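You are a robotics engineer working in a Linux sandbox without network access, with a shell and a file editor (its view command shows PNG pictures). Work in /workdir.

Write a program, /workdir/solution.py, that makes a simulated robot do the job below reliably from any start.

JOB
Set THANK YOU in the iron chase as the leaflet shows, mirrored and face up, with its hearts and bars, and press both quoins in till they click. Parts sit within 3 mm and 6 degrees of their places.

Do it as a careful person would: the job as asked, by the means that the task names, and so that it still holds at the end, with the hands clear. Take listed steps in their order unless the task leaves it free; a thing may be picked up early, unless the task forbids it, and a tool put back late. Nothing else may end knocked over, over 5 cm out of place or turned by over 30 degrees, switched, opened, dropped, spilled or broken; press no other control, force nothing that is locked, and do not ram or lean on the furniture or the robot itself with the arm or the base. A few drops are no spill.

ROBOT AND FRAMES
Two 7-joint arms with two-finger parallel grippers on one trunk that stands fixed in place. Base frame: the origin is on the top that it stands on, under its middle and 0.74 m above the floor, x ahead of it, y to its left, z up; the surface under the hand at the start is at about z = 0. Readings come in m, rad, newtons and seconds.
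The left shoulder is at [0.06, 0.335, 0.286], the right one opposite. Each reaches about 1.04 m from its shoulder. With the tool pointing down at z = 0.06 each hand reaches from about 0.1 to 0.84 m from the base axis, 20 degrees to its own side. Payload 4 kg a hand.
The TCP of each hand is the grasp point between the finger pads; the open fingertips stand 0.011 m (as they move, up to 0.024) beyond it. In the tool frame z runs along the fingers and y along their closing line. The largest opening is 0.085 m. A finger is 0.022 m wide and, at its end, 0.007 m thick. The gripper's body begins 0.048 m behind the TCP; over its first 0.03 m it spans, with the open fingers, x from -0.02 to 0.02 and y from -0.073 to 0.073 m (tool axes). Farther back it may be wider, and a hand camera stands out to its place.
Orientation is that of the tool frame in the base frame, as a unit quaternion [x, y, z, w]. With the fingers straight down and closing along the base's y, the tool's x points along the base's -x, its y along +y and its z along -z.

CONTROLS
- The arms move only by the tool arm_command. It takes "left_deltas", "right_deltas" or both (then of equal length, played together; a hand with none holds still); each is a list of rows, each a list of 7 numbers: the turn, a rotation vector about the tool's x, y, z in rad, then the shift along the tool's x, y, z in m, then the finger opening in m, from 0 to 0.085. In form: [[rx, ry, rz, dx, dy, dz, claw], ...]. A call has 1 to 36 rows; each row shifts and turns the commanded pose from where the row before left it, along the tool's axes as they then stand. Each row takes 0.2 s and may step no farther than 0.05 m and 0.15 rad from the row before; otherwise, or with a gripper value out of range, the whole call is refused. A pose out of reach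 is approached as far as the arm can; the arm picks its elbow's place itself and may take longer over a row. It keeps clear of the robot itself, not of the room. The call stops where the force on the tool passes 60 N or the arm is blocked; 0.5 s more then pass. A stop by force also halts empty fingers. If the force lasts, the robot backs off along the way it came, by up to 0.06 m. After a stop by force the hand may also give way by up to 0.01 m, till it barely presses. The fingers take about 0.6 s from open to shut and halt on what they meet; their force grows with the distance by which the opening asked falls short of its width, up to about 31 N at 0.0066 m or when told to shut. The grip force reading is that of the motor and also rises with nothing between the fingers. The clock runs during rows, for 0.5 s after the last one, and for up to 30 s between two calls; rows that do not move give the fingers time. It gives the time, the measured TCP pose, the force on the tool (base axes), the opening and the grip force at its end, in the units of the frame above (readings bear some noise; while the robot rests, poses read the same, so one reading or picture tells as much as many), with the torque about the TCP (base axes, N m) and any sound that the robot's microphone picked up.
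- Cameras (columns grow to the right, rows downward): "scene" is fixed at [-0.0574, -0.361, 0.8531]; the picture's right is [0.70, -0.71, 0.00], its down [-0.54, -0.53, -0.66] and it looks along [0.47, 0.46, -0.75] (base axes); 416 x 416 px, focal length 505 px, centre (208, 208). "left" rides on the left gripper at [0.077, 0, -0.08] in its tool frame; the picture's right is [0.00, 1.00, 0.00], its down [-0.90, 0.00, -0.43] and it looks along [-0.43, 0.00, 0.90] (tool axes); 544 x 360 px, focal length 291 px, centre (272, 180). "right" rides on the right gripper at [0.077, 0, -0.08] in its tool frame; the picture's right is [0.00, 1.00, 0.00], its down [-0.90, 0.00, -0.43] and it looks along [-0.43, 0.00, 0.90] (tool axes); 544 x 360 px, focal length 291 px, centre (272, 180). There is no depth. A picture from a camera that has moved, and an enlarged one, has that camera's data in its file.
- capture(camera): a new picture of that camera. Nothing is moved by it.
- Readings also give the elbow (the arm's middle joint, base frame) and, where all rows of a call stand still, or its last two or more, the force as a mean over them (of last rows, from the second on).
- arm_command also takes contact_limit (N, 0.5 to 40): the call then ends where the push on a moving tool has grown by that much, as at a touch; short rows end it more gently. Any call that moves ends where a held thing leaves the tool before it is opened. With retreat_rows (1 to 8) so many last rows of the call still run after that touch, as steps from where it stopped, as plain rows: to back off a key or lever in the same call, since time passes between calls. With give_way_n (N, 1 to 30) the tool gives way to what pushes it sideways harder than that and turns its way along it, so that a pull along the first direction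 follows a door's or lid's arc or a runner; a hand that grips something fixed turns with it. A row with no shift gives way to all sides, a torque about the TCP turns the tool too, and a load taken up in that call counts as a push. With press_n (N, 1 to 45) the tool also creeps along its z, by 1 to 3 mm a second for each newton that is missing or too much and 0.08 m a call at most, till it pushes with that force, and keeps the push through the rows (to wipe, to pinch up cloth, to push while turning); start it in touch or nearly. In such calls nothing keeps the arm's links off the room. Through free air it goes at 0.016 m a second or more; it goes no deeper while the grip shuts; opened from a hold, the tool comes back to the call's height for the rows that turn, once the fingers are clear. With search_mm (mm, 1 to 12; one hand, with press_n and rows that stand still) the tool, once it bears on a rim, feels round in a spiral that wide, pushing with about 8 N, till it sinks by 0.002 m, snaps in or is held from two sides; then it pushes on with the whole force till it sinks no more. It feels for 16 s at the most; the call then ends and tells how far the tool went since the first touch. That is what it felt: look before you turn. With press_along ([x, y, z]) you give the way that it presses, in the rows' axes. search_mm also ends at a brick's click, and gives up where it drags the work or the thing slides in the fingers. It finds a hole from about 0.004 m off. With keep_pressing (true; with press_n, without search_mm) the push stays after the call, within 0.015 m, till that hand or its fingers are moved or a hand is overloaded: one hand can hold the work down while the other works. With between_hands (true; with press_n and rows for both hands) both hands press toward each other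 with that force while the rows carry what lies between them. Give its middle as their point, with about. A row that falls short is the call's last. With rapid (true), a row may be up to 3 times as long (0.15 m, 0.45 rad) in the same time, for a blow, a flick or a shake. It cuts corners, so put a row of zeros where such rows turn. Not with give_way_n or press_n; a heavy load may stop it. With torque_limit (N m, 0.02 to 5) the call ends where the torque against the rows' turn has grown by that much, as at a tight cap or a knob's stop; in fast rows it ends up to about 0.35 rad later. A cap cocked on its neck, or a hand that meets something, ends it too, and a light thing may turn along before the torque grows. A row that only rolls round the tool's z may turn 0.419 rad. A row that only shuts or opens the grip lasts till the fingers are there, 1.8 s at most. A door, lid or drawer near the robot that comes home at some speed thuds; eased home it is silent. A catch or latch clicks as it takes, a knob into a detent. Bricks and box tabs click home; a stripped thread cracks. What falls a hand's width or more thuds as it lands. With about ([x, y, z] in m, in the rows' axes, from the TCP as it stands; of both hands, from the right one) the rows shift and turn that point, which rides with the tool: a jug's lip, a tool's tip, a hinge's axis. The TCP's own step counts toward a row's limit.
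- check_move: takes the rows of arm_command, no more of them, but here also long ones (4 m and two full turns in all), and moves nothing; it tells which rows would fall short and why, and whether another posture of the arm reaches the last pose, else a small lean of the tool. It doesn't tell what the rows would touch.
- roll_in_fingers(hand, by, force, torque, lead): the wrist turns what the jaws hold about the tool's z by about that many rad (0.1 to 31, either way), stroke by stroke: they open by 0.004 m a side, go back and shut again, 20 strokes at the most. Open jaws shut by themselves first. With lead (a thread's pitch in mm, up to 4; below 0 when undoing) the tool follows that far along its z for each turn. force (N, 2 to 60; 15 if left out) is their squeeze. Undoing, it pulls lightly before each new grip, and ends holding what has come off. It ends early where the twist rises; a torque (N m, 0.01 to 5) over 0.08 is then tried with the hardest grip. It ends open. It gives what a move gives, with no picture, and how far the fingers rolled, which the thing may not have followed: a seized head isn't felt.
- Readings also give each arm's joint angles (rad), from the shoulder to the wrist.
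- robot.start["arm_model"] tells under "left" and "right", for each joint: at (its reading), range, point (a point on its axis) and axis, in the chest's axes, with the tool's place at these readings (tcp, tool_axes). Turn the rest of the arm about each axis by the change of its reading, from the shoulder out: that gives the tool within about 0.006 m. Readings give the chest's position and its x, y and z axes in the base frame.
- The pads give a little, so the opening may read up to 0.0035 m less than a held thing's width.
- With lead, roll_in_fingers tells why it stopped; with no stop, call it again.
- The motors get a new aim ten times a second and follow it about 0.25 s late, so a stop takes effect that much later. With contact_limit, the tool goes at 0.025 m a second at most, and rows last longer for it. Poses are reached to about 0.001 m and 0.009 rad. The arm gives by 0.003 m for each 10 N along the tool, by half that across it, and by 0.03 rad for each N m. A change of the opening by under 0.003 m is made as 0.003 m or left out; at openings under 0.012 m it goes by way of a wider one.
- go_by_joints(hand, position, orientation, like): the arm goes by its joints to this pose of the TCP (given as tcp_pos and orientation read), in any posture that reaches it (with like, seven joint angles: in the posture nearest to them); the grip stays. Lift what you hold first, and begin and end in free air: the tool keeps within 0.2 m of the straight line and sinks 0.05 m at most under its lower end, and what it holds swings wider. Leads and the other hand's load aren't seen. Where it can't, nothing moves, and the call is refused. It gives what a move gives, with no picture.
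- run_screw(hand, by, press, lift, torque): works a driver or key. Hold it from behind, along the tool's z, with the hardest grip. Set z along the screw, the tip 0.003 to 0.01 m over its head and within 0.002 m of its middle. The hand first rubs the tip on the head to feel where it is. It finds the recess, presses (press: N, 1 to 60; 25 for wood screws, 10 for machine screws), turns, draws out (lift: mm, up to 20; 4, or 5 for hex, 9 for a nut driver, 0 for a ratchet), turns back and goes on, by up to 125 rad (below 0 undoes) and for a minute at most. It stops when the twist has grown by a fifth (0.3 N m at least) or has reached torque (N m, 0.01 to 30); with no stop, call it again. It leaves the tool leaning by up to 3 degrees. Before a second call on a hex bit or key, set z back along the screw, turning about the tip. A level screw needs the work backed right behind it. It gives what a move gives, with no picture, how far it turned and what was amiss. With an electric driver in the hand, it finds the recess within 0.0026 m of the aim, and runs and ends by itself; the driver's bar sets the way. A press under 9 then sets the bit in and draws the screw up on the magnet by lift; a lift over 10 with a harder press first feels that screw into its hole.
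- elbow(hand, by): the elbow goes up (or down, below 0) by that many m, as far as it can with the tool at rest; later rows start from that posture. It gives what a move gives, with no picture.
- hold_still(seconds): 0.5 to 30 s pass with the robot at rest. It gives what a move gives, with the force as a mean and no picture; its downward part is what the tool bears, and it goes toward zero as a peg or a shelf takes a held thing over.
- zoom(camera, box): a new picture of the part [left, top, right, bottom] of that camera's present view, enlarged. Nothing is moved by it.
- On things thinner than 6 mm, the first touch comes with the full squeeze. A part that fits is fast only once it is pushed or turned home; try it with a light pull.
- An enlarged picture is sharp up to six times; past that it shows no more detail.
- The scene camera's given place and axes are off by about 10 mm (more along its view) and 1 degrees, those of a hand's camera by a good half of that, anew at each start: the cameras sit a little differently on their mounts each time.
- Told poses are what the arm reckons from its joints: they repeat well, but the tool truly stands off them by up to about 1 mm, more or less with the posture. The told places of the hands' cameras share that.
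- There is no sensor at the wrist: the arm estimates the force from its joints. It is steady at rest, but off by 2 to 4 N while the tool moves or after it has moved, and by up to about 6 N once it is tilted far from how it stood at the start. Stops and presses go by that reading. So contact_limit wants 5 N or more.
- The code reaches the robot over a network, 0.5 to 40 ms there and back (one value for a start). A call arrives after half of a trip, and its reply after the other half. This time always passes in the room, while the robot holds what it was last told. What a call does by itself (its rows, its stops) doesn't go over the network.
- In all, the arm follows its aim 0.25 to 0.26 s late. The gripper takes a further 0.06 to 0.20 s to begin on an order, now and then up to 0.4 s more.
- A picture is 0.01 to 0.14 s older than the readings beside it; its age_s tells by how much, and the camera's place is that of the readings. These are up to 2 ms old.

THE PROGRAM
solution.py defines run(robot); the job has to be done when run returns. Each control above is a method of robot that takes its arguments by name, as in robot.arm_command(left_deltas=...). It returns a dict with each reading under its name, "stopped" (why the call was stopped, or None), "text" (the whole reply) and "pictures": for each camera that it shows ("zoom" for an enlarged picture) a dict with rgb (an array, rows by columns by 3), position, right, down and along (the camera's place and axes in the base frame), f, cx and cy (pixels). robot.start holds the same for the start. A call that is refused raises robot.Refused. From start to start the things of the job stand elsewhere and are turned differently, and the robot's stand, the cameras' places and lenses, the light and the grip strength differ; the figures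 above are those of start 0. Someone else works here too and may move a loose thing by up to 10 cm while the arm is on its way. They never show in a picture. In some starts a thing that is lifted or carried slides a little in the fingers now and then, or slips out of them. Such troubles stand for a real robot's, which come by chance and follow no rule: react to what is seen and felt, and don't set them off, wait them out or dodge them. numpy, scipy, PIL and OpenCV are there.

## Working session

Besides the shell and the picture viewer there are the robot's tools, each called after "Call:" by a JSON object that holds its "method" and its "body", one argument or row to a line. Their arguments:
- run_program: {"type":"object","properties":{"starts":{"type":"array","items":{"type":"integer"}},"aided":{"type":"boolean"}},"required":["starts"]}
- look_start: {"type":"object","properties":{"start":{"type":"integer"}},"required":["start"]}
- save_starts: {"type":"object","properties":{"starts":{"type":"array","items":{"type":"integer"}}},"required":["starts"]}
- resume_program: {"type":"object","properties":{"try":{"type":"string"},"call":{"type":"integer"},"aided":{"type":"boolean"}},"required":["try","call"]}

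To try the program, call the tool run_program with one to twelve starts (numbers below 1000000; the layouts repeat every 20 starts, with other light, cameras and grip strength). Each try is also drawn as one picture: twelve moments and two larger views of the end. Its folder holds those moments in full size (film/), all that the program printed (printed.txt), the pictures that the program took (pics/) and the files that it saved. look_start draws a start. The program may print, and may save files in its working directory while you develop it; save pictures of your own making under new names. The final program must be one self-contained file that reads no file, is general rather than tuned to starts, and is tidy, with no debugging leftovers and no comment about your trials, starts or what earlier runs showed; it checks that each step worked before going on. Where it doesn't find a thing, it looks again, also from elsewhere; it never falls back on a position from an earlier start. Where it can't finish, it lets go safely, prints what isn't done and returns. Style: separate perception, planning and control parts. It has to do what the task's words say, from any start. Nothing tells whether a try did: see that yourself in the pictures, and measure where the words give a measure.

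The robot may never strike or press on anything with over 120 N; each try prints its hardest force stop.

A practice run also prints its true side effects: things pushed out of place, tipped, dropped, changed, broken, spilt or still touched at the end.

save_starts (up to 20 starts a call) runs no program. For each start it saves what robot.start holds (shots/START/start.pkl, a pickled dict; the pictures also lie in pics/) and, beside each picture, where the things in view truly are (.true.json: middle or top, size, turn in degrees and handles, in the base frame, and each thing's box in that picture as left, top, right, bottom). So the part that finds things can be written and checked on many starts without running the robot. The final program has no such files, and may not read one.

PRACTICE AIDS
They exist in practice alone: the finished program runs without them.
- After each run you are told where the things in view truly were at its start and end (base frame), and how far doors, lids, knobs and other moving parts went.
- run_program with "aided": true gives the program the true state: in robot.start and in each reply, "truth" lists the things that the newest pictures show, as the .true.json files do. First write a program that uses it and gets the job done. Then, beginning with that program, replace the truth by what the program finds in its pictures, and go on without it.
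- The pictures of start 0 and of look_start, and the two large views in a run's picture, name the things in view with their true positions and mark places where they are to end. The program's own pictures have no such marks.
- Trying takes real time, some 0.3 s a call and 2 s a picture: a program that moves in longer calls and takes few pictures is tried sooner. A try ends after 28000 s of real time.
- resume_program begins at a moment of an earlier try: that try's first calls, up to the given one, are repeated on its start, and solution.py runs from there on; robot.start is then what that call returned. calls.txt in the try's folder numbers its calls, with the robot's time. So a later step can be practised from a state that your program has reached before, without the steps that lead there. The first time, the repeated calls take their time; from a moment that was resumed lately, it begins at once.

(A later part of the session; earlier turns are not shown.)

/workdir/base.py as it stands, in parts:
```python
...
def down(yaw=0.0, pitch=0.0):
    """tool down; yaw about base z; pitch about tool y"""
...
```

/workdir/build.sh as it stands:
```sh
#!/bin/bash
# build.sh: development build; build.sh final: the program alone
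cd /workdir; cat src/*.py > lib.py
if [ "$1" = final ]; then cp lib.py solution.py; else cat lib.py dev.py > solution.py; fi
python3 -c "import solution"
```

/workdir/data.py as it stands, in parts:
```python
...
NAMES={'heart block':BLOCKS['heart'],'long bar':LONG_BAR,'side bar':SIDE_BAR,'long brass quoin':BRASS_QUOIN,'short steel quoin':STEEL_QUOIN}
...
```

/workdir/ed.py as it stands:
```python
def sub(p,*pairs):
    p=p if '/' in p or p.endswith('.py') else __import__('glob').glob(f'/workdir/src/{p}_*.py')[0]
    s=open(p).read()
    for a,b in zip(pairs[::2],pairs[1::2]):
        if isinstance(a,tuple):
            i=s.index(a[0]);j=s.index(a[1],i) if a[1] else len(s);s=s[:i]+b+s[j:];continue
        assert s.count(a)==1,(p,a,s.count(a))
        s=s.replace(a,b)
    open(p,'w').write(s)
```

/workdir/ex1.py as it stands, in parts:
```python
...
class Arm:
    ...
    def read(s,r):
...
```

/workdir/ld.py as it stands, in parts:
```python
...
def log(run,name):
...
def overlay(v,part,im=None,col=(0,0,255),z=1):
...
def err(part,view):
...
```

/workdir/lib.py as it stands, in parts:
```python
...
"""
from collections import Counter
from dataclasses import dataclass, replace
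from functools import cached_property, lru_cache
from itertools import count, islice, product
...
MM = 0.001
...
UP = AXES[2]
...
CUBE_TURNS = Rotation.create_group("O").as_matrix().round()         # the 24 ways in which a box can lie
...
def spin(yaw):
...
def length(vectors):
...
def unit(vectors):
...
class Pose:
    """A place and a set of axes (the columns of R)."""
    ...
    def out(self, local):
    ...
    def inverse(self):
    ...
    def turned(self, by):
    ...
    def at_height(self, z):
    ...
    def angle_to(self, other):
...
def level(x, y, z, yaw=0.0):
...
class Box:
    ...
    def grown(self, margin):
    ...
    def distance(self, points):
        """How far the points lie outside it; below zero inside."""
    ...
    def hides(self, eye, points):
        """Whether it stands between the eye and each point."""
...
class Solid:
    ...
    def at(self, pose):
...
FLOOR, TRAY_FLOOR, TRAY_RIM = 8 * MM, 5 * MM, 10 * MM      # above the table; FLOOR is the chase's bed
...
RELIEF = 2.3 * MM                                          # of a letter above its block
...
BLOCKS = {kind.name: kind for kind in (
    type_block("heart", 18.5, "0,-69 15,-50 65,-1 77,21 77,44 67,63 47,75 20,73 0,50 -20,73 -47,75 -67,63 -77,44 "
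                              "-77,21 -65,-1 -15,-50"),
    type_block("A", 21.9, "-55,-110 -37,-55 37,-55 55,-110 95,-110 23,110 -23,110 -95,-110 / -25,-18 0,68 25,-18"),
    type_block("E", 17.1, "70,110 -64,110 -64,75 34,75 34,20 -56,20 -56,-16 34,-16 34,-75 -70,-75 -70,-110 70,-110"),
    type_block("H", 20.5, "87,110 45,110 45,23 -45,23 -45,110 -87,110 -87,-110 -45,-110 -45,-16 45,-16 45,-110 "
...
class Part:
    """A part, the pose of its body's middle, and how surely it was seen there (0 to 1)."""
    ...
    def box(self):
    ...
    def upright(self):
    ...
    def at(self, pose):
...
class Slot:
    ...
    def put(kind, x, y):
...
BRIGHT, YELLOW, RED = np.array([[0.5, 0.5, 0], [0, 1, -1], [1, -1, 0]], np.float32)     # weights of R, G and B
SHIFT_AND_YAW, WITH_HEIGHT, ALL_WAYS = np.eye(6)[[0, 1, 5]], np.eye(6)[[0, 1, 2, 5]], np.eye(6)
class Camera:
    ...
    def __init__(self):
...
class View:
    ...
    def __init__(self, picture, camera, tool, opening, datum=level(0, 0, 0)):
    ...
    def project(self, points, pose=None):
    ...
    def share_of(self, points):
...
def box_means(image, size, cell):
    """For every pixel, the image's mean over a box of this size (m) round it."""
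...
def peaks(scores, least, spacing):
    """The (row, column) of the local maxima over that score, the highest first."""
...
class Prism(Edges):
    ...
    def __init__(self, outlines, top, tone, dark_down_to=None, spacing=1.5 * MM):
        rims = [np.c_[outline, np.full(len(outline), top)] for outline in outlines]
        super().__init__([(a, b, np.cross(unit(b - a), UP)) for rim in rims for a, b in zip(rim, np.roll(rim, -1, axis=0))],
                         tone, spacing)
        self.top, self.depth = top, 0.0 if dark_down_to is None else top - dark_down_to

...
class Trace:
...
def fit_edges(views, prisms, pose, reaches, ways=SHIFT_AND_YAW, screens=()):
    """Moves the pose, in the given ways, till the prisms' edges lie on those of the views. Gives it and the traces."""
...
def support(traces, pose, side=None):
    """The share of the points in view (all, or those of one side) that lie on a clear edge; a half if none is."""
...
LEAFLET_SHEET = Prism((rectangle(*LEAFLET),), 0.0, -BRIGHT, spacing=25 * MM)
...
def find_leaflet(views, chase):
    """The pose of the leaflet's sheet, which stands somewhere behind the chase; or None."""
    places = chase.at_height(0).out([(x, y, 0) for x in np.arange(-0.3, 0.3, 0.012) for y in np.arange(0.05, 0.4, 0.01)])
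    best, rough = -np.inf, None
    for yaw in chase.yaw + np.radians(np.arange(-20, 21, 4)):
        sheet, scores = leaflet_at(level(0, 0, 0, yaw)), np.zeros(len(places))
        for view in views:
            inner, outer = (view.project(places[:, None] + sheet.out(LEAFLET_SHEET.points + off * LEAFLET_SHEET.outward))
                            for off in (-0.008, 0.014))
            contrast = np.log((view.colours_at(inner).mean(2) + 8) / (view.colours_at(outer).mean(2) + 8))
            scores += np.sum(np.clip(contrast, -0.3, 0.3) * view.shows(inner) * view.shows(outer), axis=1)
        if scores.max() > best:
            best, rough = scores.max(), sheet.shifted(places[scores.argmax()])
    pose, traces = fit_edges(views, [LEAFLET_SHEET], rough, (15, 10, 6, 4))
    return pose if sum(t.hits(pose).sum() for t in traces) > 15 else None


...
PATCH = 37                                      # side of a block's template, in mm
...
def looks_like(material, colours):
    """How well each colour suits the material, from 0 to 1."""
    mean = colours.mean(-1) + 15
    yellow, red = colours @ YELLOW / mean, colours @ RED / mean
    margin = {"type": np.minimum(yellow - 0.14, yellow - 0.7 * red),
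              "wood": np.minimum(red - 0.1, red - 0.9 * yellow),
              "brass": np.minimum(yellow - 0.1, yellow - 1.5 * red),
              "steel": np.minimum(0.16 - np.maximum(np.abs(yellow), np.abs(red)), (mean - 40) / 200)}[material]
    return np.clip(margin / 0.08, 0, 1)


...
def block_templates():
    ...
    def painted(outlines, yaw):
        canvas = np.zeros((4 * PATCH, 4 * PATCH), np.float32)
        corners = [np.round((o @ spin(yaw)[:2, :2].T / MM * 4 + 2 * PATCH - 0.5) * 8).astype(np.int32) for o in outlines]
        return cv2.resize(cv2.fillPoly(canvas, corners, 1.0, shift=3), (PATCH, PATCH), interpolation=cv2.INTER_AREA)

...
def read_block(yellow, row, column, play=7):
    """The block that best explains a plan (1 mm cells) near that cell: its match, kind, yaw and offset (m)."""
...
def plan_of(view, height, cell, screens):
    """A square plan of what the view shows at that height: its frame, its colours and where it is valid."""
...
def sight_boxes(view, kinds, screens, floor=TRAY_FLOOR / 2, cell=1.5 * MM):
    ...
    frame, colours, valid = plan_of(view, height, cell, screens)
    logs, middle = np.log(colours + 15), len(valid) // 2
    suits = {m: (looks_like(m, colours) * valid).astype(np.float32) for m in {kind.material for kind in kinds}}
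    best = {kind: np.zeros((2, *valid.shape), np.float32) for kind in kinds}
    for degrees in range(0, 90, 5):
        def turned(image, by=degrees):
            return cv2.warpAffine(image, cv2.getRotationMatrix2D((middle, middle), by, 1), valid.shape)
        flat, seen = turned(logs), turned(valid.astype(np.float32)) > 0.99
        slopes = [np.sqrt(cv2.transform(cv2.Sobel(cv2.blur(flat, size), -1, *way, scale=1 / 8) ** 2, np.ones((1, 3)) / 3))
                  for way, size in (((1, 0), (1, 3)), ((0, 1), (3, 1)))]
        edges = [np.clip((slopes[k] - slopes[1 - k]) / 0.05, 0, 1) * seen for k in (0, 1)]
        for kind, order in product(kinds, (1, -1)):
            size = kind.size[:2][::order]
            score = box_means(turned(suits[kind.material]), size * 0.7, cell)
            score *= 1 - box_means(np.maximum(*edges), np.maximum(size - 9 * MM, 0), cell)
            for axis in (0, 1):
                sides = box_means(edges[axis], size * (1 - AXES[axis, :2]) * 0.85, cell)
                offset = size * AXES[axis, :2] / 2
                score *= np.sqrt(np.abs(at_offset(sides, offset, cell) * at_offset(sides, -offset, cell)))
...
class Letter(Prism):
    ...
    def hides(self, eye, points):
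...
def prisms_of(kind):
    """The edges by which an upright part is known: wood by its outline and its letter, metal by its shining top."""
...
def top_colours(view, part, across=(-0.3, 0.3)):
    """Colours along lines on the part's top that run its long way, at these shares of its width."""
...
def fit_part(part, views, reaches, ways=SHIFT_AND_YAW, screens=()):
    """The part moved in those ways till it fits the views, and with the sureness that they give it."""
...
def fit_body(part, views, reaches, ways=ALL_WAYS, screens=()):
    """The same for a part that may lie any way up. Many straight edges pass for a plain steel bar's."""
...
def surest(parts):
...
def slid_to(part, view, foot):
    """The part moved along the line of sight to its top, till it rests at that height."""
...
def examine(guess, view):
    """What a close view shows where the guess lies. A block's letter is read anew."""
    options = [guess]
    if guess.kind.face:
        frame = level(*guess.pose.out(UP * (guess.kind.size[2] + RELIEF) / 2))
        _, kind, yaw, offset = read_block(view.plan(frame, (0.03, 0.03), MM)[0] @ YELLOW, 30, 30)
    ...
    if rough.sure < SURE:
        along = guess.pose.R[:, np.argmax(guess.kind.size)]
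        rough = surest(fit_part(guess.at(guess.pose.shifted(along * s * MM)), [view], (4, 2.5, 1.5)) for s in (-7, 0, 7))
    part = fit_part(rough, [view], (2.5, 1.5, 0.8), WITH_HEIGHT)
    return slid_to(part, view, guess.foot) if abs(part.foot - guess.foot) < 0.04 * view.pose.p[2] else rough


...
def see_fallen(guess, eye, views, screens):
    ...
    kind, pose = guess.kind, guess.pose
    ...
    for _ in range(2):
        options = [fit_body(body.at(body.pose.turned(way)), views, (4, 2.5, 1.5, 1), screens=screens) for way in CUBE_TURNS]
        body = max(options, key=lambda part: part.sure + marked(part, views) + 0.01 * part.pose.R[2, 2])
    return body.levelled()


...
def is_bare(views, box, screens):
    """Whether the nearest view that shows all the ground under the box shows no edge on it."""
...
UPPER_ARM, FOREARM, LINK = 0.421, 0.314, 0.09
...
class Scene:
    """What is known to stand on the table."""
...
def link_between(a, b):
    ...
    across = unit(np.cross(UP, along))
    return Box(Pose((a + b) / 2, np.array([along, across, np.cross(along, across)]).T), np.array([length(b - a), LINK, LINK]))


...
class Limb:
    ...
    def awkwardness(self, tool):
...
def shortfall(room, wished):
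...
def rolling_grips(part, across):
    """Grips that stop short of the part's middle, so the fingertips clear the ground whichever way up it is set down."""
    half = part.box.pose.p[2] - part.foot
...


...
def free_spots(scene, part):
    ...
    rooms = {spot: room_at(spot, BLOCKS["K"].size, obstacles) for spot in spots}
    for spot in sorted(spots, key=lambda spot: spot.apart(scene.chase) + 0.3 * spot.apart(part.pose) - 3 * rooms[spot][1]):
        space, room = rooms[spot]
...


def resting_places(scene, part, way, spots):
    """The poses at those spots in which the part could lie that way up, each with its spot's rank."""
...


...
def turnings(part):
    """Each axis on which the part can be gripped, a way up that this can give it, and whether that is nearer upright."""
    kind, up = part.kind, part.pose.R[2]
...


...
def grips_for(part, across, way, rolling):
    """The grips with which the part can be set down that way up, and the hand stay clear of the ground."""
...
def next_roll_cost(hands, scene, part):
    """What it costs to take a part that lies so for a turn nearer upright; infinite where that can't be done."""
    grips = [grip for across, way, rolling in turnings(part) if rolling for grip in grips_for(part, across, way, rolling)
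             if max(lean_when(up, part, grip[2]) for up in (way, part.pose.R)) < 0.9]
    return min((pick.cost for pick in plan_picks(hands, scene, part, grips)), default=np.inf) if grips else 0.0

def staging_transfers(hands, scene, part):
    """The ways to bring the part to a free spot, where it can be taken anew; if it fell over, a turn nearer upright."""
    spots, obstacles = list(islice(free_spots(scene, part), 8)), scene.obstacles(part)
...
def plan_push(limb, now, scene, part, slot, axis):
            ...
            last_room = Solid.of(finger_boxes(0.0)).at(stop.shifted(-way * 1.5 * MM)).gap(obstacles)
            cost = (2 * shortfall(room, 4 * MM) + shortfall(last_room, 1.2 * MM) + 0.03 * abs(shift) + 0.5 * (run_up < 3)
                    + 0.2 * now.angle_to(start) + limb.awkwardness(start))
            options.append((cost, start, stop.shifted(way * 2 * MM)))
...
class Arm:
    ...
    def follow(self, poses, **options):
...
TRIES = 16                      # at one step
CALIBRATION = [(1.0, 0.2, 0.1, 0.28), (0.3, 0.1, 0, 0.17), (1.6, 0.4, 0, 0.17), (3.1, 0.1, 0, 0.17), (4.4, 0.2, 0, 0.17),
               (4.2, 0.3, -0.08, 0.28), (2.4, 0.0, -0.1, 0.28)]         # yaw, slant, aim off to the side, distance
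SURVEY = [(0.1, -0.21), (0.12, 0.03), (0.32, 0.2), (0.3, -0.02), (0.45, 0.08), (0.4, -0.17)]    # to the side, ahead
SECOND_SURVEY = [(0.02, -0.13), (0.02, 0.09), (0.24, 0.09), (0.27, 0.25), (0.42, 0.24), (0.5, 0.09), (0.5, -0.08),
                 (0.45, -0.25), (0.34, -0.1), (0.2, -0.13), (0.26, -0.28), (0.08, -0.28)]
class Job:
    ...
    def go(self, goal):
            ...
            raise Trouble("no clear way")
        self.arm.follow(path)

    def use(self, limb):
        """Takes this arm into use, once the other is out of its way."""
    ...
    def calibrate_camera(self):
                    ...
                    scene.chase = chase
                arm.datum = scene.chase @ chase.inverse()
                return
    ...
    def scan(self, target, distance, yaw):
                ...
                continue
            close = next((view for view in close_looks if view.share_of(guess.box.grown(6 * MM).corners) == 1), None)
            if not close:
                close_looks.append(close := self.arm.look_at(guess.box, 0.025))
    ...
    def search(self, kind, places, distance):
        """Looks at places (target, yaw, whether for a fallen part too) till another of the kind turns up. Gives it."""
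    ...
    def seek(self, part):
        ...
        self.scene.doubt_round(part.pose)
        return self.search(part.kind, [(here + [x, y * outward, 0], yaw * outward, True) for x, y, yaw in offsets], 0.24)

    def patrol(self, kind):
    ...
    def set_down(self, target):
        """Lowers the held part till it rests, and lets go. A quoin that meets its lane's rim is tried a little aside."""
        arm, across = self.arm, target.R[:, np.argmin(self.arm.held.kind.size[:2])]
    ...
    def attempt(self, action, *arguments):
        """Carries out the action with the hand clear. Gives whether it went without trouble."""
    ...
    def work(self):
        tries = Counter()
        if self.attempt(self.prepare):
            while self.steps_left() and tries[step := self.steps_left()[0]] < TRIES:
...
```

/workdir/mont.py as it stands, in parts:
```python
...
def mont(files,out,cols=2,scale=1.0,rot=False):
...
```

```bash
cd /workdir && OMP_NUM_THREADS=1 python s12.py 030_start20:544 030_start24:616
```

```text
(no output)
```

View /workdir/v/m.png

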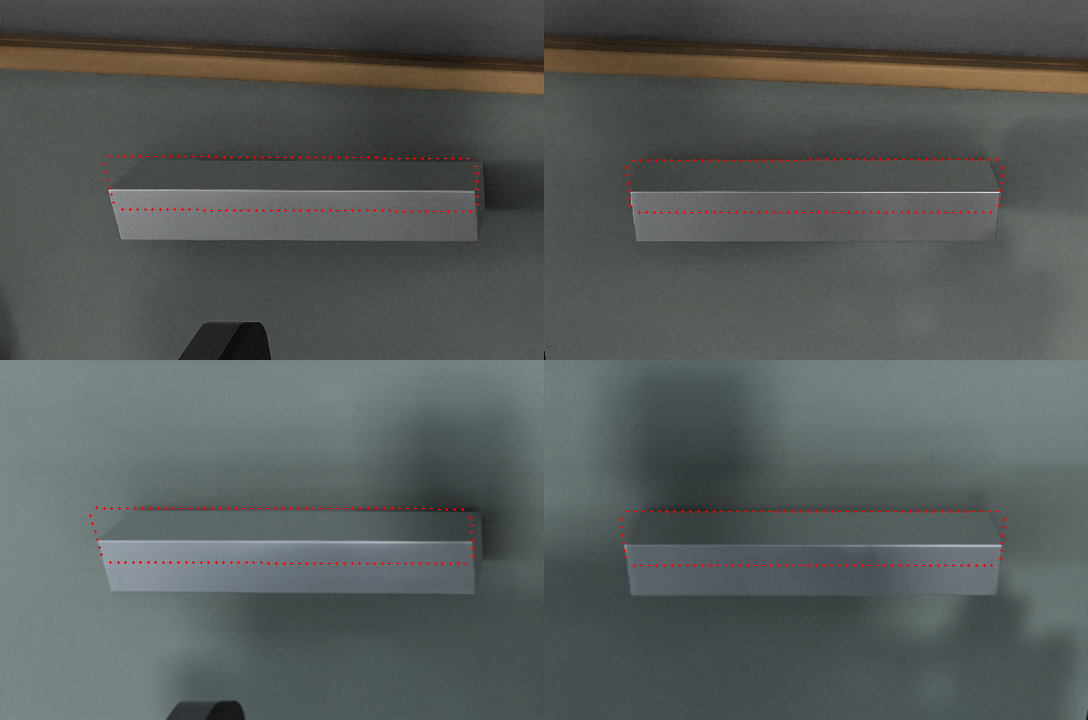

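```bash
cd /workdir && cat > s34.py <<'EOF'
from ld import *
np.set_printoptions(precision=1,suppress=True)
for run,c in (('030_start20',544),('030_start24',616)):
    for k,a,r in log(run,'locate'):
        if k!=c: continue
        guess,views,floors=a
        print('guess',err(guess,views[-1]),floors,guess.foot)
        for foot in {*floors,max(guess.foot,*floors)}:
            g=slid_to(guess,views[-1],foot)
            r1=fit_part(g,[views[-1]],(4,2.5,1.5))
            s=examine(g,views[-1]);print(foot,'slid',err(g,views[-1]),'rough',round(r1.sure,2),err(r1,views[-1]),'ex',round(s.sure,2),err(s,views[-1]))
            for ways in (SHIFT_AND_YAW,WITH_HEIGHT):
                f=fit_part(s,views,(3,1.5,.8),ways);print('   ',round(f.sure,2),err(f,views[-1]))
        f=fit_body(guess,views,(3,1.5,.8),WITH_HEIGHT);print('body',f.sure,err(f,views[-1]))
        f=fit_part(f,views,(1.5,.8),WITH_HEIGHT);print('body',f.sure,err(f,views[-1]))
        pose,tr=fit_edges(views,prisms_of(f.kind),f.pose,(0.8,),SHIFT_AND_YAW)
        for t in tr: print([round(support([t],pose,s),2) for s in range(4)],looks_like('steel',top_colours(t.view,f)).mean())
EOF
OMP_NUM_THREADS=1 python s34.py
```

```text
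guess [-4.6  1.8 -3.1  0.5] [0.0, 0.005] 0.0025000000000000005
0.0 slid [-3.3  1.8 -5.6  0.5] rough 0.19 [-4.4  2.6 -5.6  0.3] ex 0.32 [-4.1  1.5 -5.6  0.3]
    0.19 [-4.1  2.5 -5.6 -0.1]
    0.17 [  0.4   1.6 -15.3   0.2]
0.005 slid [-5.9  1.7 -0.6  0.5] rough 0.28 [-6.6  1.4 -0.6  0.3] ex 0.32 [-6.6  1.4 -0.6  0.3]
    0.28 [-6.3  1.2 -0.6 -0.3]
    0.16 [-4.4  0.7 -4.7 -0.1]
body 0.3960740973024092 [-3.7  0.6 -6.4  0.2]
body 0.14339904423605757 [  1.4  -0.7 -17.2   0.3]
[0.49, 0.92, 0.16, 0.17] 1.0
[0.24, 0.94, 0.13, 0.15] 1.0
guess [-0.  -0.  -5.6 -0. ] [0.0, 0.005] 0.0
0.0 slid [-0.  -0.  -5.6 -0. ] rough 0.15 [-2.6  0.3 -5.6 -0.1] ex 0.15 [-2.7  5.6 -5.6 -0.1]
    0.16 [-2.4  5.  -5.6 -0.1]
    0.14 [  0.2   4.6 -11.6  -0.1]
0.005 slid [-2.7  0.  -0.6 -0. ] rough 0.38 [-5.  -0.9 -0.6 -0. ] ex 0.39 [-5.  -0.9 -0.6 -0.1]
    0.37 [-4.7 -0.8 -0.6 -0.4]
    0.25 [-4.  -1.1 -2.2 -0.3]
body 0.16371732737641712 [  0.8  -1.1 -12.9  -0.1]
body 0.1342477807951611 [  0.5  -0.3 -12.   -0.1]
[0.93, 0.98, 0.08, 0.1] 1.0
[0.36, 0.98, 0.1, 0.05] 1.0
```

```bash
cd /workdir && cat > s35.py <<'EOF'
from ld import *
import sys
np.set_printoptions(precision=1,suppress=True)
ims=[]
for run in sys.argv[1:]:
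    for k,a,r in list(log(run,'guess_parts'))[:12]:
        v=a[0]
        T=[t for t in v.truth if t['name']=='letter r block']
        near=[(p.kind.name,(p.pose.p*1e3).round()) for p in r if T and length(p.pose.p[:2]-T[0]['centre'][:2])<0.015]
        if T: print(run,k,T[0]['centre'],near)
    for k,a,r in log(run,'examine'):
        T=[t for t in a[1].truth if t['name']=='letter r block']
        if T and length(r.pose.p[:2]-T[0]['centre'][:2])<0.015:
            print('  ex',k,a[0].kind.name,r.kind.name,r.sure,err(r,a[1]));ims.append(overlay(a[1],r))
if ims: mont(ims[:9],'v/m.png',3)
EOF
OMP_NUM_THREADS=1 python s35.py 030_start20 030_start21 030_start23 030_start26; cat runs/030_start20/pics/*_left.json | head -30; ls runs/030_start20/pics | head -60 | tr '\n' ' '
```

```text
030_start20 85 [0.338, 0.267, 0.017] []
030_start20 100 [0.338, 0.267, 0.017] []
030_start21 81 [0.338, 0.267, 0.017] []
030_start21 94 [0.338, 0.267, 0.017] []
030_start21 100 [0.338, 0.267, 0.017] []
030_start21 120 [0.338, 0.267, 0.017] [('R', array([338., 266.,  13.]))]
  ex 122 R R 0.8839438247757538 [ 0.2 -1.5 -2.8 -0.3]
030_start23 56 [0.338, 0.267, 0.017] []
030_start23 64 [0.338, 0.267, 0.017] []
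030_start23 69 [0.338, 0.267, 0.017] []
030_start23 72 [0.338, 0.267, 0.017] []
030_start23 76 [0.338, 0.267, 0.017] []
030_start23 79 [0.338, 0.267, 0.017] []
030_start23 83 [0.338, 0.267, 0.017] []
030_start23 87 [0.338, 0.267, 0.017] []
030_start23 99 [0.338, 0.267, 0.017] []
  ex 466 R R 0.9096033607095182 [-0.5 -0.6 -2.8 -0.2]
030_start26 101 [0.388, 0.267, 0.017] []
{"position": [0.3427, 0.1886, 0.3673], "right": [0.0011, 1.0, 0.0013], "down": [0.9039, -0.0016, 0.4278], "along": [0.4278, 0.0008, -0.9039], "f": 290.6, "cx": 272.0, "cy": 180.0, "age_s": 0.079}{"position": [0.3594, -0.0322, 0.4151], "right": [-1.0, 0.0068, -0.0017], "down": [0.0065, 0.9879, 0.155], "along": [0.0026, 0.155, -0.9879], "f": 290.6, "cx": 272.0, "cy": 180.0, "age_s": 0.087}{"position": [0.4217, -0.1614, 0.4169], "right": [-1.0, -0.0086, -0.001], "down": [-0.0087, 0.9891, 0.147], "along": [-0.0003, 0.1471, -0.9891], "f": 290.6, "cx": 272.0, "cy": 180.0, "age_s": 0.073}{"position": [0.2363, -0.0272, 0.2834], "right": [-0.8394, 0.5435, 0.0034], "down": [0.52, 0.8012, 0.2959], "along": [0.1581, 0.2502, -0.9552], "f": 290.6, "cx": 272.0, "cy": 180.0, "age_s": 0.075}{"position": [0.3351, -0.0403, 0.1781], "right": [-0.2983, 0.9544, -0.0022], "down": [0.9349, 0.2927, 0.2009], "along": [0.1925, 0.0578, -0.9796], "f": 290.6, "cx": 272.0, "cy": 180.0, "age_s": 0.077}{"position": [0.3519, -0.1018, 0.1664], "right": [-0.9996, -0.0303, 0.0015], "down": [-0.0259, 0.8766, 0.4806], "along": [-0.0158, 0.4803, -0.877], "f": 290.6, "cx": 272.0, "cy": 180.0, "age_s": 0.079}{"position": [0.3669, -0.0354, 0.1777], "right": [-0.0405, -0.9991, -0.0006], "down": [-0.9796, 0.0397, 0.197], "along": [-0.1968, 0.0086, -0.9804], "f": 290.6, "cx": 272.0, "cy": 180.0, "age_s": 0.078}{"position": [0.3606, -0.0037, 0.1754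], "right": [0.9523, -0.3052, 0.0006], "down": [-0.292, -0.9106, 0.2926], "along": [-0.0887, -0.2789, -0.9563], "f": 290.6, "cx": 272.0, "cy": 180.0, "age_s": 0.08}{"position": [0.3225, 0.0772, 0.2756], "right": [0.8709, -0.4914, -0.0048], "down": [-0.4506, -0.8026, 0.391], "along": [-0.196, -0.3384, -0.9203], "f": 290.6, "cx": 272.0, "cy": 180.0, "age_s": 0.099}{"position": [0.4179, 0.0382, 0.2897], "right": [-0.6749, -0.7378, 0.0002], "down": [-0.7342, 0.6716, 0.0996], "along": [-0.0736, 0.067, -0.995], "f": 290.6, "cx": 272.0, "cy": 180.0, "age_s": 0.078}{"position": [0.1389, 0.0708, 0.339], "right": [-0.0, 1.0, 0.0019], "down": [1.0, 0.0, -0.0038], "along": [-0.0038, 0.0019, -1.0], "f": 290.6, "cx": 272.0, "cy": 180.0, "age_s": 0.087}{"position": [0.3786, 0.0933, 0.3393], "right": [-1.0, 0.0012, -0.0019], "down": [0.0012, 1.0, 0.0019], "along": [0.0019, 0.0019, -1.0], "f": 290.6, "cx": 272.0, "cy": 180.0, "age_s": 0.102}{"position": [0.5479, 0.2924, 0.3382], "right": [-1.0, -0.0058, -0.0026], "down": [-0.0058, 1.0, 0.0003], "along": [0.0026, 0.0004, -1.0], "f": 290.6, "cx": 272.0, "cy": 180.0, "age_s": 0.09}{"position": [0.3281, 0.2731, 0.3406], "right": [-0.8647, 0.5022, 0.0022], "down": [0.5022, 0.8647, -0.0038], "along": [-0.0037, -0.0022, -1.0], "f": 290.6, "cx": 272.0, "cy": 180.0, "age_s": 0.084}{"position": [0.4293, 0.4225, 0.3383], "right": [-1.0, -0.0007, 0.0044], "down": [-0.0007, 1.0, 0.0069], "along": [-0.0044, 0.0069, -1.0], "f": 290.6, "cx": 272.0, "cy": 180.0, "age_s": 0.099}000_left.json 000_left.png 000_right.json 000_right.png 000_scene.json 000_scene.png 009_left.json 009_left.png 012_left.json 012_left.png 016_left.json 016_left.png 019_left.json 019_left.png 022_left.json 022_left.png 026_left.json 026_left.png 029_left.json 029_left.png 032_left.json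 032_left.png 036_left.json 036_left.png 041_right.json 041_right.png 044_right.json 044_right.png 047_right.json 047_right.png 051_right.json 051_right.png 054_right.json 054_right.png 057_right.json 057_right.png 061_right.json 061_right.png 064_right.json 064_right.png 065_zoom.json 065_zoom.png 067_zoom.json 067_zoom.png 068_zoom.json 068_zoom.png 069_zoom.json 069_zoom.png 070_zoom.json 070_zoom.png 071_zoom.json 071_zoom.png 074_right.json 074_right.png 075_zoom.json 075_zoom.png 077_zoom.json 077_zoom.png 078_zoom.json 078_zoom.png 
```

```bash
cd /workdir && cat > s36.py <<'EOF'
from ld import *
ims=[]
for run,ks in (('030_start20',(85,100)),('030_start21',(94,100)),('030_start23',(99,)),('030_start26',(101,))):
    for k,a,r in list(log(run,'guess_parts'))[:12]:
        if k not in ks: continue
        v=a[0];im=None
        for p in r: im=overlay(v,p,im)
        T=[t for t in v.truth if t['name']=='letter r block'][0]
        im=im if im is not None else v.raw[...,::-1].copy()
        px=v.project(np.array(T['centre']));cv2.circle(im,tuple(px.astype(int).tolist()),22,(0,255,0),1)
        ims.append(im)
mont(ims,'v/m.png',3)
EOF
OMP_NUM_THREADS=1 python s36.py
```

```text
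(no output)
```

View /workdir/v/m.png

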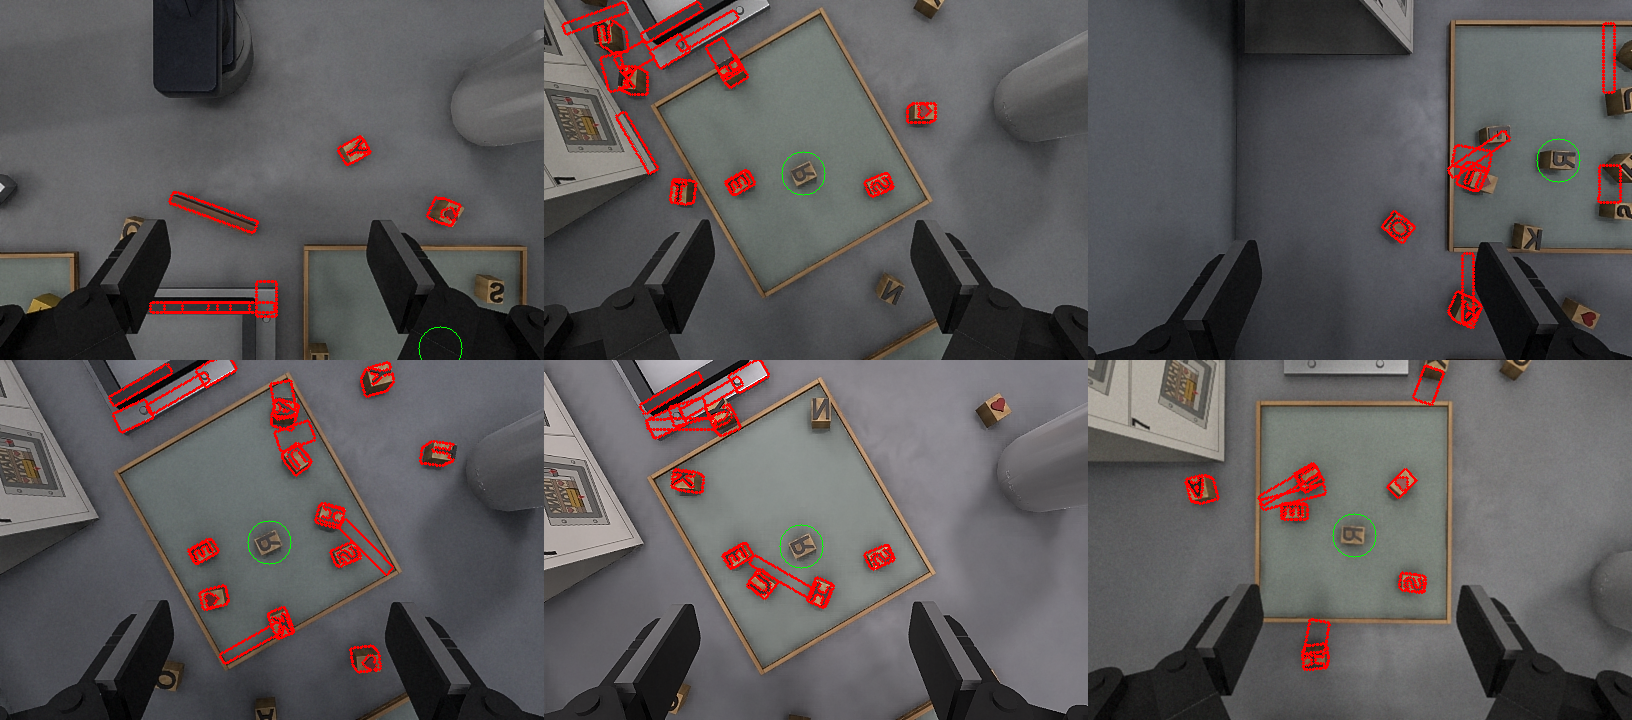

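```bash
cd /workdir && cat > s37.py <<'EOF'
from ld import *
import sys,time
import lib
runs=sorted(glob.glob('runs/030*'))+sorted(glob.glob('runs/029*'))[:4]
V=[]
for run in runs:
    V+=[(run,k,a) for k,a,r in list(log(run,'guess_parts'))[:12]]
def sb(view, screens, lo, least, floor=TRAY_FLOOR / 2):
    height = floor + BLOCKS["K"].size[2] + RELIEF / 2
    frame, colours, valid = plan_of(view, height, MM, screens)
    yellow = np.ascontiguousarray(colours @ YELLOW)
    mean = colours.mean(-1) + 15
    y,r=yellow/mean,colours@RED/mean
    wood = np.clip(np.minimum(y-lo,y-0.7*r)/0.08,0,1) * valid
    spread = np.minimum(*(ndimage.minimum_filter1d(box_means(wood, (24 * MM, 9 * MM)[::order], MM), 13, axis)
                          for order, axis in ((1, 0), (-1, 1))))
    P=peaks(cv2.GaussianBlur(spread, (0, 0), 4), least, 15)[:40]
    sb.n+=len(P)
    for row, column in P:
        match, kind, yaw, offset = read_block(yellow, row, column)
        if match > 0.6:
            top = frame.out(np.r_[(np.array([column, row]) - len(valid) // 2) * MM + offset, 0])
            yield match, Part(kind, level(*top[:2], height - (kind.size[2] + RELIEF) / 2, yaw))
for lo,least in ((0.14,0.12),(0.14,0.05),(0.08,0.12),(0.08,0.06),(0.05,0.1)):
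    sb.n=0;hit=tot=false=0;t0=time.time();seen={};miss=[]
    for run,k,(v,screens) in V:
        G=[p for m,p in sb(v,screens,lo,least) if v.share_of(p.box.corners)>0.7]
        T=[t for t in v.truth if t['name'] in NAMES and NAMES[t['name']].face]
        for t in T:
            c=np.array(t['centre']);b=Box(level(*c),np.full(3,0.026))
            if v.share_of(b.corners)<1 or any(s.hides(v.pose.p,b.corners).any() for s in screens): continue
            ok=any(length(p.pose.p[:2]-c[:2])<0.012 for p in G);tot+=1;hit+=ok
            key=(run,t['name'],tuple(c.round(2)));seen[key]=seen.get(key,0)+ok
            if not ok: miss.append((run[-2:],k,t['name'][7],v.project(c).round().astype(int).tolist()))
        false+=sum(all(length(p.pose.p[:2]-t['centre'][:2])>0.012 for t in T) for p in G)
    print(lo,least,hit,tot,'false',false,'peaks',sb.n,'never',[k[0][-2:]+k[1] for k,n in seen.items() if not n],round(time.time()-t0))
print(miss)
EOF
OMP_NUM_THREADS=1 timeout 550 python s37.py
```

```text
0.14 0.12 301 389 false 106 peaks 1061 never ['20letter r block', '22heart block', '23heart block', '23letter s block', '23letter r block', '24letter r block', '26letter r block', '13letter r block', '15letter r block'] 39
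0.14 0.05 312 389 false 107 peaks 1250 never ['23heart block', '23letter s block'] 38
0.08 0.12 339 389 false 123 peaks 1236 never ['23letter s block'] 45
0.08 0.06 339 389 false 124 peaks 1411 never ['23letter s block'] 47
0.05 0.1 335 389 false 123 peaks 1552 never ['23letter s block'] 52
[('14', 92, 'a', [501, 227]), ('14', 100, 'h', [379, 217]), ('14', 120, 'n', [55, 108]), ('14', 120, 'h', [47, 145]), ('14', 120, 'l', [60, 209]), ('20', 89, 'y', [500, 236]), ('20', 96, 'h', [446, 27]), ('20', 96, 'e', [396, 128]), ('20', 100, 'n', [346, 289]), ('20', 105, 'l', [484, 42]), ('21', 94, 'e', [408, 136]), ('21', 94, 'r', [470, 161]), ('21', 120, 'h', [420, 83]), ('22', 56, 'l', [466, 63]), ('22', 88, 'l', [488, 207]), ('22', 88, 'l', [501, 306]), ('22', 99, 'l', [443, 44]), ('23', 56, 'n', [516, 278]), ('23', 83, 'n', [339, 283]), ('23', 83, 's', [496, 303]), ('23', 94, 'h', [449, 209]), ('23', 99, 'l', [448, 51]), ('24', 56, 'n', [514, 65]), ('24', 97, 'o', [485, 195]), ('24', 97, 'r', [464, 159]), ('24', 102, 'l', [457, 148]), ('25', 88, 'k', [507, 270]), ('25', 98, 'n', [493, 58]), ('25', 98, 'r', [461, 165]), ('25', 102, 'k', [464, 113]), ('25', 102, 'l', [145, 166]), ('26', 96, 'l', [508, 106]), ('26', 111, 'h', [70, 217]), ('13', 87, 'l', [492, 231]), ('13', 108, 'l', [123, 54]), ('14', 97, 'h', [380, 218]), ('14', 102, 'o', [78, 190]), ('14', 111, 'n', [276, 59]), ('14', 116, 'n', [55, 109]), ('14', 116, 'h', [47, 146]), ('14', 116, 'l', [61, 210]), ('15', 56, 'n', [461, 165]), ('15', 85, 'y', [300, 280]), ('15', 100, 'h', [454, 77]), ('15', 100, 'o', [480, 204]), ('15', 100, 'e', [414, 140]), ('15', 103, 'l', [171, 26]), ('15', 115, 'h', [137, 27]), ('16', 94, 'n', [473, 222]), ('16', 94, 'u', [375, 94]), ('16', 94, 'e', [398, 135]), ('16', 109, 't', [507, 27]),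 ('16', 113, 'u', [66, 37]), ('16', 113, 'o', [76, 144])]
```

```bash
cd /workdir && cat runs/0{22,23,24,25,26,27,28,29,30}*/printed.txt | grep -E '^(fill|lock|prepare|rest|inspect) ' | sed -e 's/^[^:]*: //' -e 's/row [0-9]*//' | cut -c1-70 | sort | uniq -c | sort -nr; awk 'length>120{print FILENAME":"FNR": "length}' src/*; python -m pyflakes lib.py 2>&1 | head; python - <<'EOF'
import re,ast
s=open('/workdir/lib.py').read()
t=ast.parse(s)
names=set()
for n in ast.walk(t):
    if isinstance(n,(ast.FunctionDef,ast.ClassDef)): names.add(n.name)
for n in t.body:
    if isinstance(n,ast.Assign):
        for x in ast.walk(n.targets[0]):
            if isinstance(x,ast.Name): names.add(x.id)
    if isinstance(n,(ast.Import,ast.ImportFrom)):
        for a in n.names: names.add(a.asname or a.name)
print([n for n in names if len(re.findall(r'\b'+n+r'\b',s))<2])
EOF
```

```text
     60 no way to take it
     43 dropped
     16 it is not where it was
      8 the grip missed
      8 stopped in  (left hand): the held thing left the tool; the commanded p
      5 stopped in  (right hand): the held thing left the tool; the commanded 
      4 the left arm fell short
      2 the right arm fell short
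      2 the fingers met something on their way down
      1 stopped in  (right hand): the force on the tool passed its limit at 73
      1 stopped in  (right hand): the force on the tool passed its limit at 72
      1 stopped in  (right hand): the force on the tool passed its limit at 69
      1 stopped in  (right hand): the force on the tool passed its limit at 67
      1 stopped in  (left hand): the force on the tool passed its limit at 72 
      1 stopped in  (left hand): the force on the tool passed its limit at 70 
      1 stopped in  (left hand): the force on the tool passed its limit at 66 
      1 stopped in  (left hand): the arm was blocked (hand on something outsid
      1 it met something on its way down
src/c_vision.py:130: 124
src/c_vision.py:289: 121
src/c_vision.py:294: 121
src/d_find.py:29: 121
src/d_find.py:91: 122
src/d_find.py:251: 121
src/d_find.py:302: 124
src/e_plan.py:152: 126
src/e_plan.py:342: 121
src/e_plan.py:389: 123
src/e_plan.py:391: 121
src/e_plan.py:414: 121
src/e_plan.py:438: 121
src/e_plan.py:489: 121
src/g_job.py:8: 121
src/g_job.py:111: 121
src/g_job.py:177: 121
src/g_job.py:273: 121
python3.13: No module named pyflakes
['__matmul__']
```

```bash
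cd /workdir && cat > e33.py <<'EOF'
from ed import sub
sub('c',
'''        super().__init__([(a, b, np.cross(unit(b - a), UP)) for rim in rims for a, b in zip(rim, np.roll(rim, -1, axis=0))],
                         tone, spacing)
''','''        walls = [(a, b, np.cross(unit(b - a), UP)) for rim in rims for a, b in zip(rim, np.roll(rim, -1, axis=0))]
        super().__init__(walls, tone, spacing)
''',
'''    places = chase.at_height(0).out([(x, y, 0) for x in np.arange(-0.3, 0.3, 0.012) for y in np.arange(0.05, 0.4, 0.01)])
''','''    places = chase.at_height(0).out(list(product(np.arange(-0.3, 0.3, 0.012), np.arange(0.05, 0.4, 0.01), [0])))
    borders = [LEAFLET_SHEET.points + off * LEAFLET_SHEET.outward for off in (-0.008, 0.014)]
''',
'''            inner, outer = (view.project(places[:, None] + sheet.out(LEAFLET_SHEET.points + off * LEAFLET_SHEET.outward))
                            for off in (-0.008, 0.014))
''','''            inner, outer = (view.project(places[:, None] + sheet.out(border)) for border in borders)
''')
sub('d',
'np.minimum(yellow - 0.14, yellow - 0.7 * red)','np.minimum(yellow - 0.09, yellow - 0.7 * red)',
'''        corners = [np.round((o @ spin(yaw)[:2, :2].T / MM * 4 + 2 * PATCH - 0.5) * 8).astype(np.int32) for o in outlines]
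''','''        corners = [np.round((outline @ spin(yaw)[:2, :2].T / MM * 4 + 2 * PATCH - 0.5) * 8).astype(np.int32)
                   for outline in outlines]
''',
'''        slopes = [np.sqrt(cv2.transform(cv2.Sobel(cv2.blur(flat, size), -1, *way, scale=1 / 8) ** 2, np.ones((1, 3)) / 3))
                  for way, size in (((1, 0), (1, 3)), ((0, 1), (3, 1)))]
''','''        slopes = [cv2.Sobel(cv2.blur(flat, size), -1, *way, scale=1 / 8)
                  for way, size in (((1, 0), (1, 3)), ((0, 1), (3, 1)))]
        slopes = [np.sqrt(cv2.transform(slope ** 2, np.ones((1, 3)) / 3)) for slope in slopes]
''',
('''        along = guess.pose.R[:, np.argmax(guess.kind.size)]''','''    part = fit_part(rough, [view], (2.5, 1.5, 0.8), WITH_HEIGHT)'''),
'''        nearby = (guess.at(guess.pose @ level(x * MM, y * MM, 0)) for x, y in product((0, -6, 6), repeat=2))
        rough = surest(fit_part(option, [view], (4, 2.5, 1.5)) for option in nearby)
''',
'''        options = [fit_body(body.at(body.pose.turned(way)), views, (4, 2.5, 1.5, 1), screens=screens) for way in CUBE_TURNS]
''','''        options = [fit_body(body.at(body.pose.turned(way)), views, (4, 2.5, 1.5, 1), screens=screens)
                   for way in CUBE_TURNS]
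''')
sub('e',
'''    return Box(Pose((a + b) / 2, np.array([along, across, np.cross(along, across)]).T), np.array([length(b - a), LINK, LINK]))
''','''    axes = np.array([along, across, np.cross(along, across)]).T
    return Box(Pose((a + b) / 2, axes), np.array([length(b - a), LINK, LINK]))
''',
'"""Grips that stop short of the part\'s middle, so the fingertips clear the ground whichever way up it is set down."""',
'"""Grips that stop short of the part\'s middle, so the fingertips clear the ground whichever way up it is put."""',
('''    for spot in sorted(spots, key=lambda spot: spot.apart(scene.chase)''','''def resting_places'''),
'''    spots.sort(key=lambda spot: spot.apart(scene.chase) + 0.3 * spot.apart(part.pose) - 3 * rooms[spot][1])
    for spot in spots:
        space, room = rooms[spot]
        apart = all(spot.apart(other) > 0.05 for other in chosen)
        if room > 0 and apart and is_bare(scene.views, space, scene.screens):
            chosen.append(spot)
            yield spot


''',
'"""Each axis on which the part can be gripped, a way up that this can give it, and whether that is nearer upright."""',
'"""Each axis on which the part can be gripped, a way up that this can give, and whether that is nearer upright."""',
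'"""The ways to bring the part to a free spot, where it can be taken anew; if it fell over, a turn nearer upright."""',
'"""The ways to bring the part to a free spot, to be taken anew there; if it fell over, a turn nearer upright."""',
'''    grips = [grip for across, way, rolling in turnings(part) if rolling for grip in grips_for(part, across, way, rolling)
''','''    grips = [grip for across, way, rolling in turnings(part) if rolling
             for grip in grips_for(part, across, way, rolling)
''',
'''            cost = (2 * shortfall(room, 4 * MM) + shortfall(last_room, 1.2 * MM) + 0.03 * abs(shift) + 0.5 * (run_up < 3)
                    + 0.2 * now.angle_to(start) + limb.awkwardness(start))''',
'''            cost = (2 * shortfall(room, 4 * MM) + shortfall(last_room, 1.2 * MM) + 0.03 * abs(shift)
                    + 0.5 * (run_up < 3) + 0.2 * now.angle_to(start) + limb.awkwardness(start))''')
sub('a','from collections import Counter\n','from collections import Counter\nfrom contextlib import suppress\n')
sub('g',
('CALIBRATION = [','SECOND_SURVEY'),
'''# Views of the chase for calibrating a camera: yaw, slant, aim off to the side, distance.
CALIBRATION = [(1.0, 0.2, 0.1, 0.28), (0.3, 0.1, 0, 0.17), (1.6, 0.4, 0, 0.17), (3.1, 0.1, 0, 0.17),
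               (4.4, 0.2, 0, 0.17), (4.2, 0.3, -0.08, 0.28), (2.4, 0.0, -0.1, 0.28)]
# Places to look at for parts, seen from the chase: to either side, ahead.
SURVEY = [(0.1, -0.21), (0.12, 0.03), (0.32, 0.2), (0.3, -0.02), (0.45, 0.08), (0.4, -0.17)]
''',
'''                self.arm.follow(path)
                return True
        return False''','''                with suppress(Trouble):
                    self.arm.follow(path)
                    return True
        return False''',
'arm.datum = scene.chase @ chase.inverse()','arm.datum = scene.chase @ chase.inverse() @ arm.datum',
'''            close = next((view for view in close_looks if view.share_of(guess.box.grown(6 * MM).corners) == 1), None)
''','''            close = next((view for view in close_looks if view.share_of(guess.box.grown(6 * MM).corners) == 1), None)
''',
'''        return self.search(part.kind, [(here + [x, y * outward, 0], yaw * outward, True) for x, y, yaw in offsets], 0.24)
''','''        places = [(here + [x, y * outward, 0], yaw * outward, True) for x, y, yaw in offsets]
        return self.search(part.kind, places, 0.24)
''',
'''"""Lowers the held part till it rests, and lets go. A quoin that meets its lane's rim is tried a little aside."""''',
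'''"""Lowers the held part till it rests, and lets go. A quoin that meets its lane's rim is tried aside."""''',
'''        if self.attempt(self.prepare):''','''        if any(self.attempt(self.prepare) for _ in range(3)):''')
EOF
python e33.py && ./build.sh && awk 'length>120{print FILENAME":"FNR": "$0}' src/*
```

```text
src/g_job.py:114:         """Looks at the table round the target and adds the upright parts that are new. Gives the view, if it got one."""
```

```bash
cd /workdir && python - <<'EOF'
from ed import sub
sub('g','"""Looks at the table round the target and adds the upright parts that are new. Gives the view, if it got one."""',
'"""Looks at the table round the target and adds the upright parts that are new. Gives the view, or None."""')
EOF
./build.sh && python -c "import solution"
```

```text
(no output)
```

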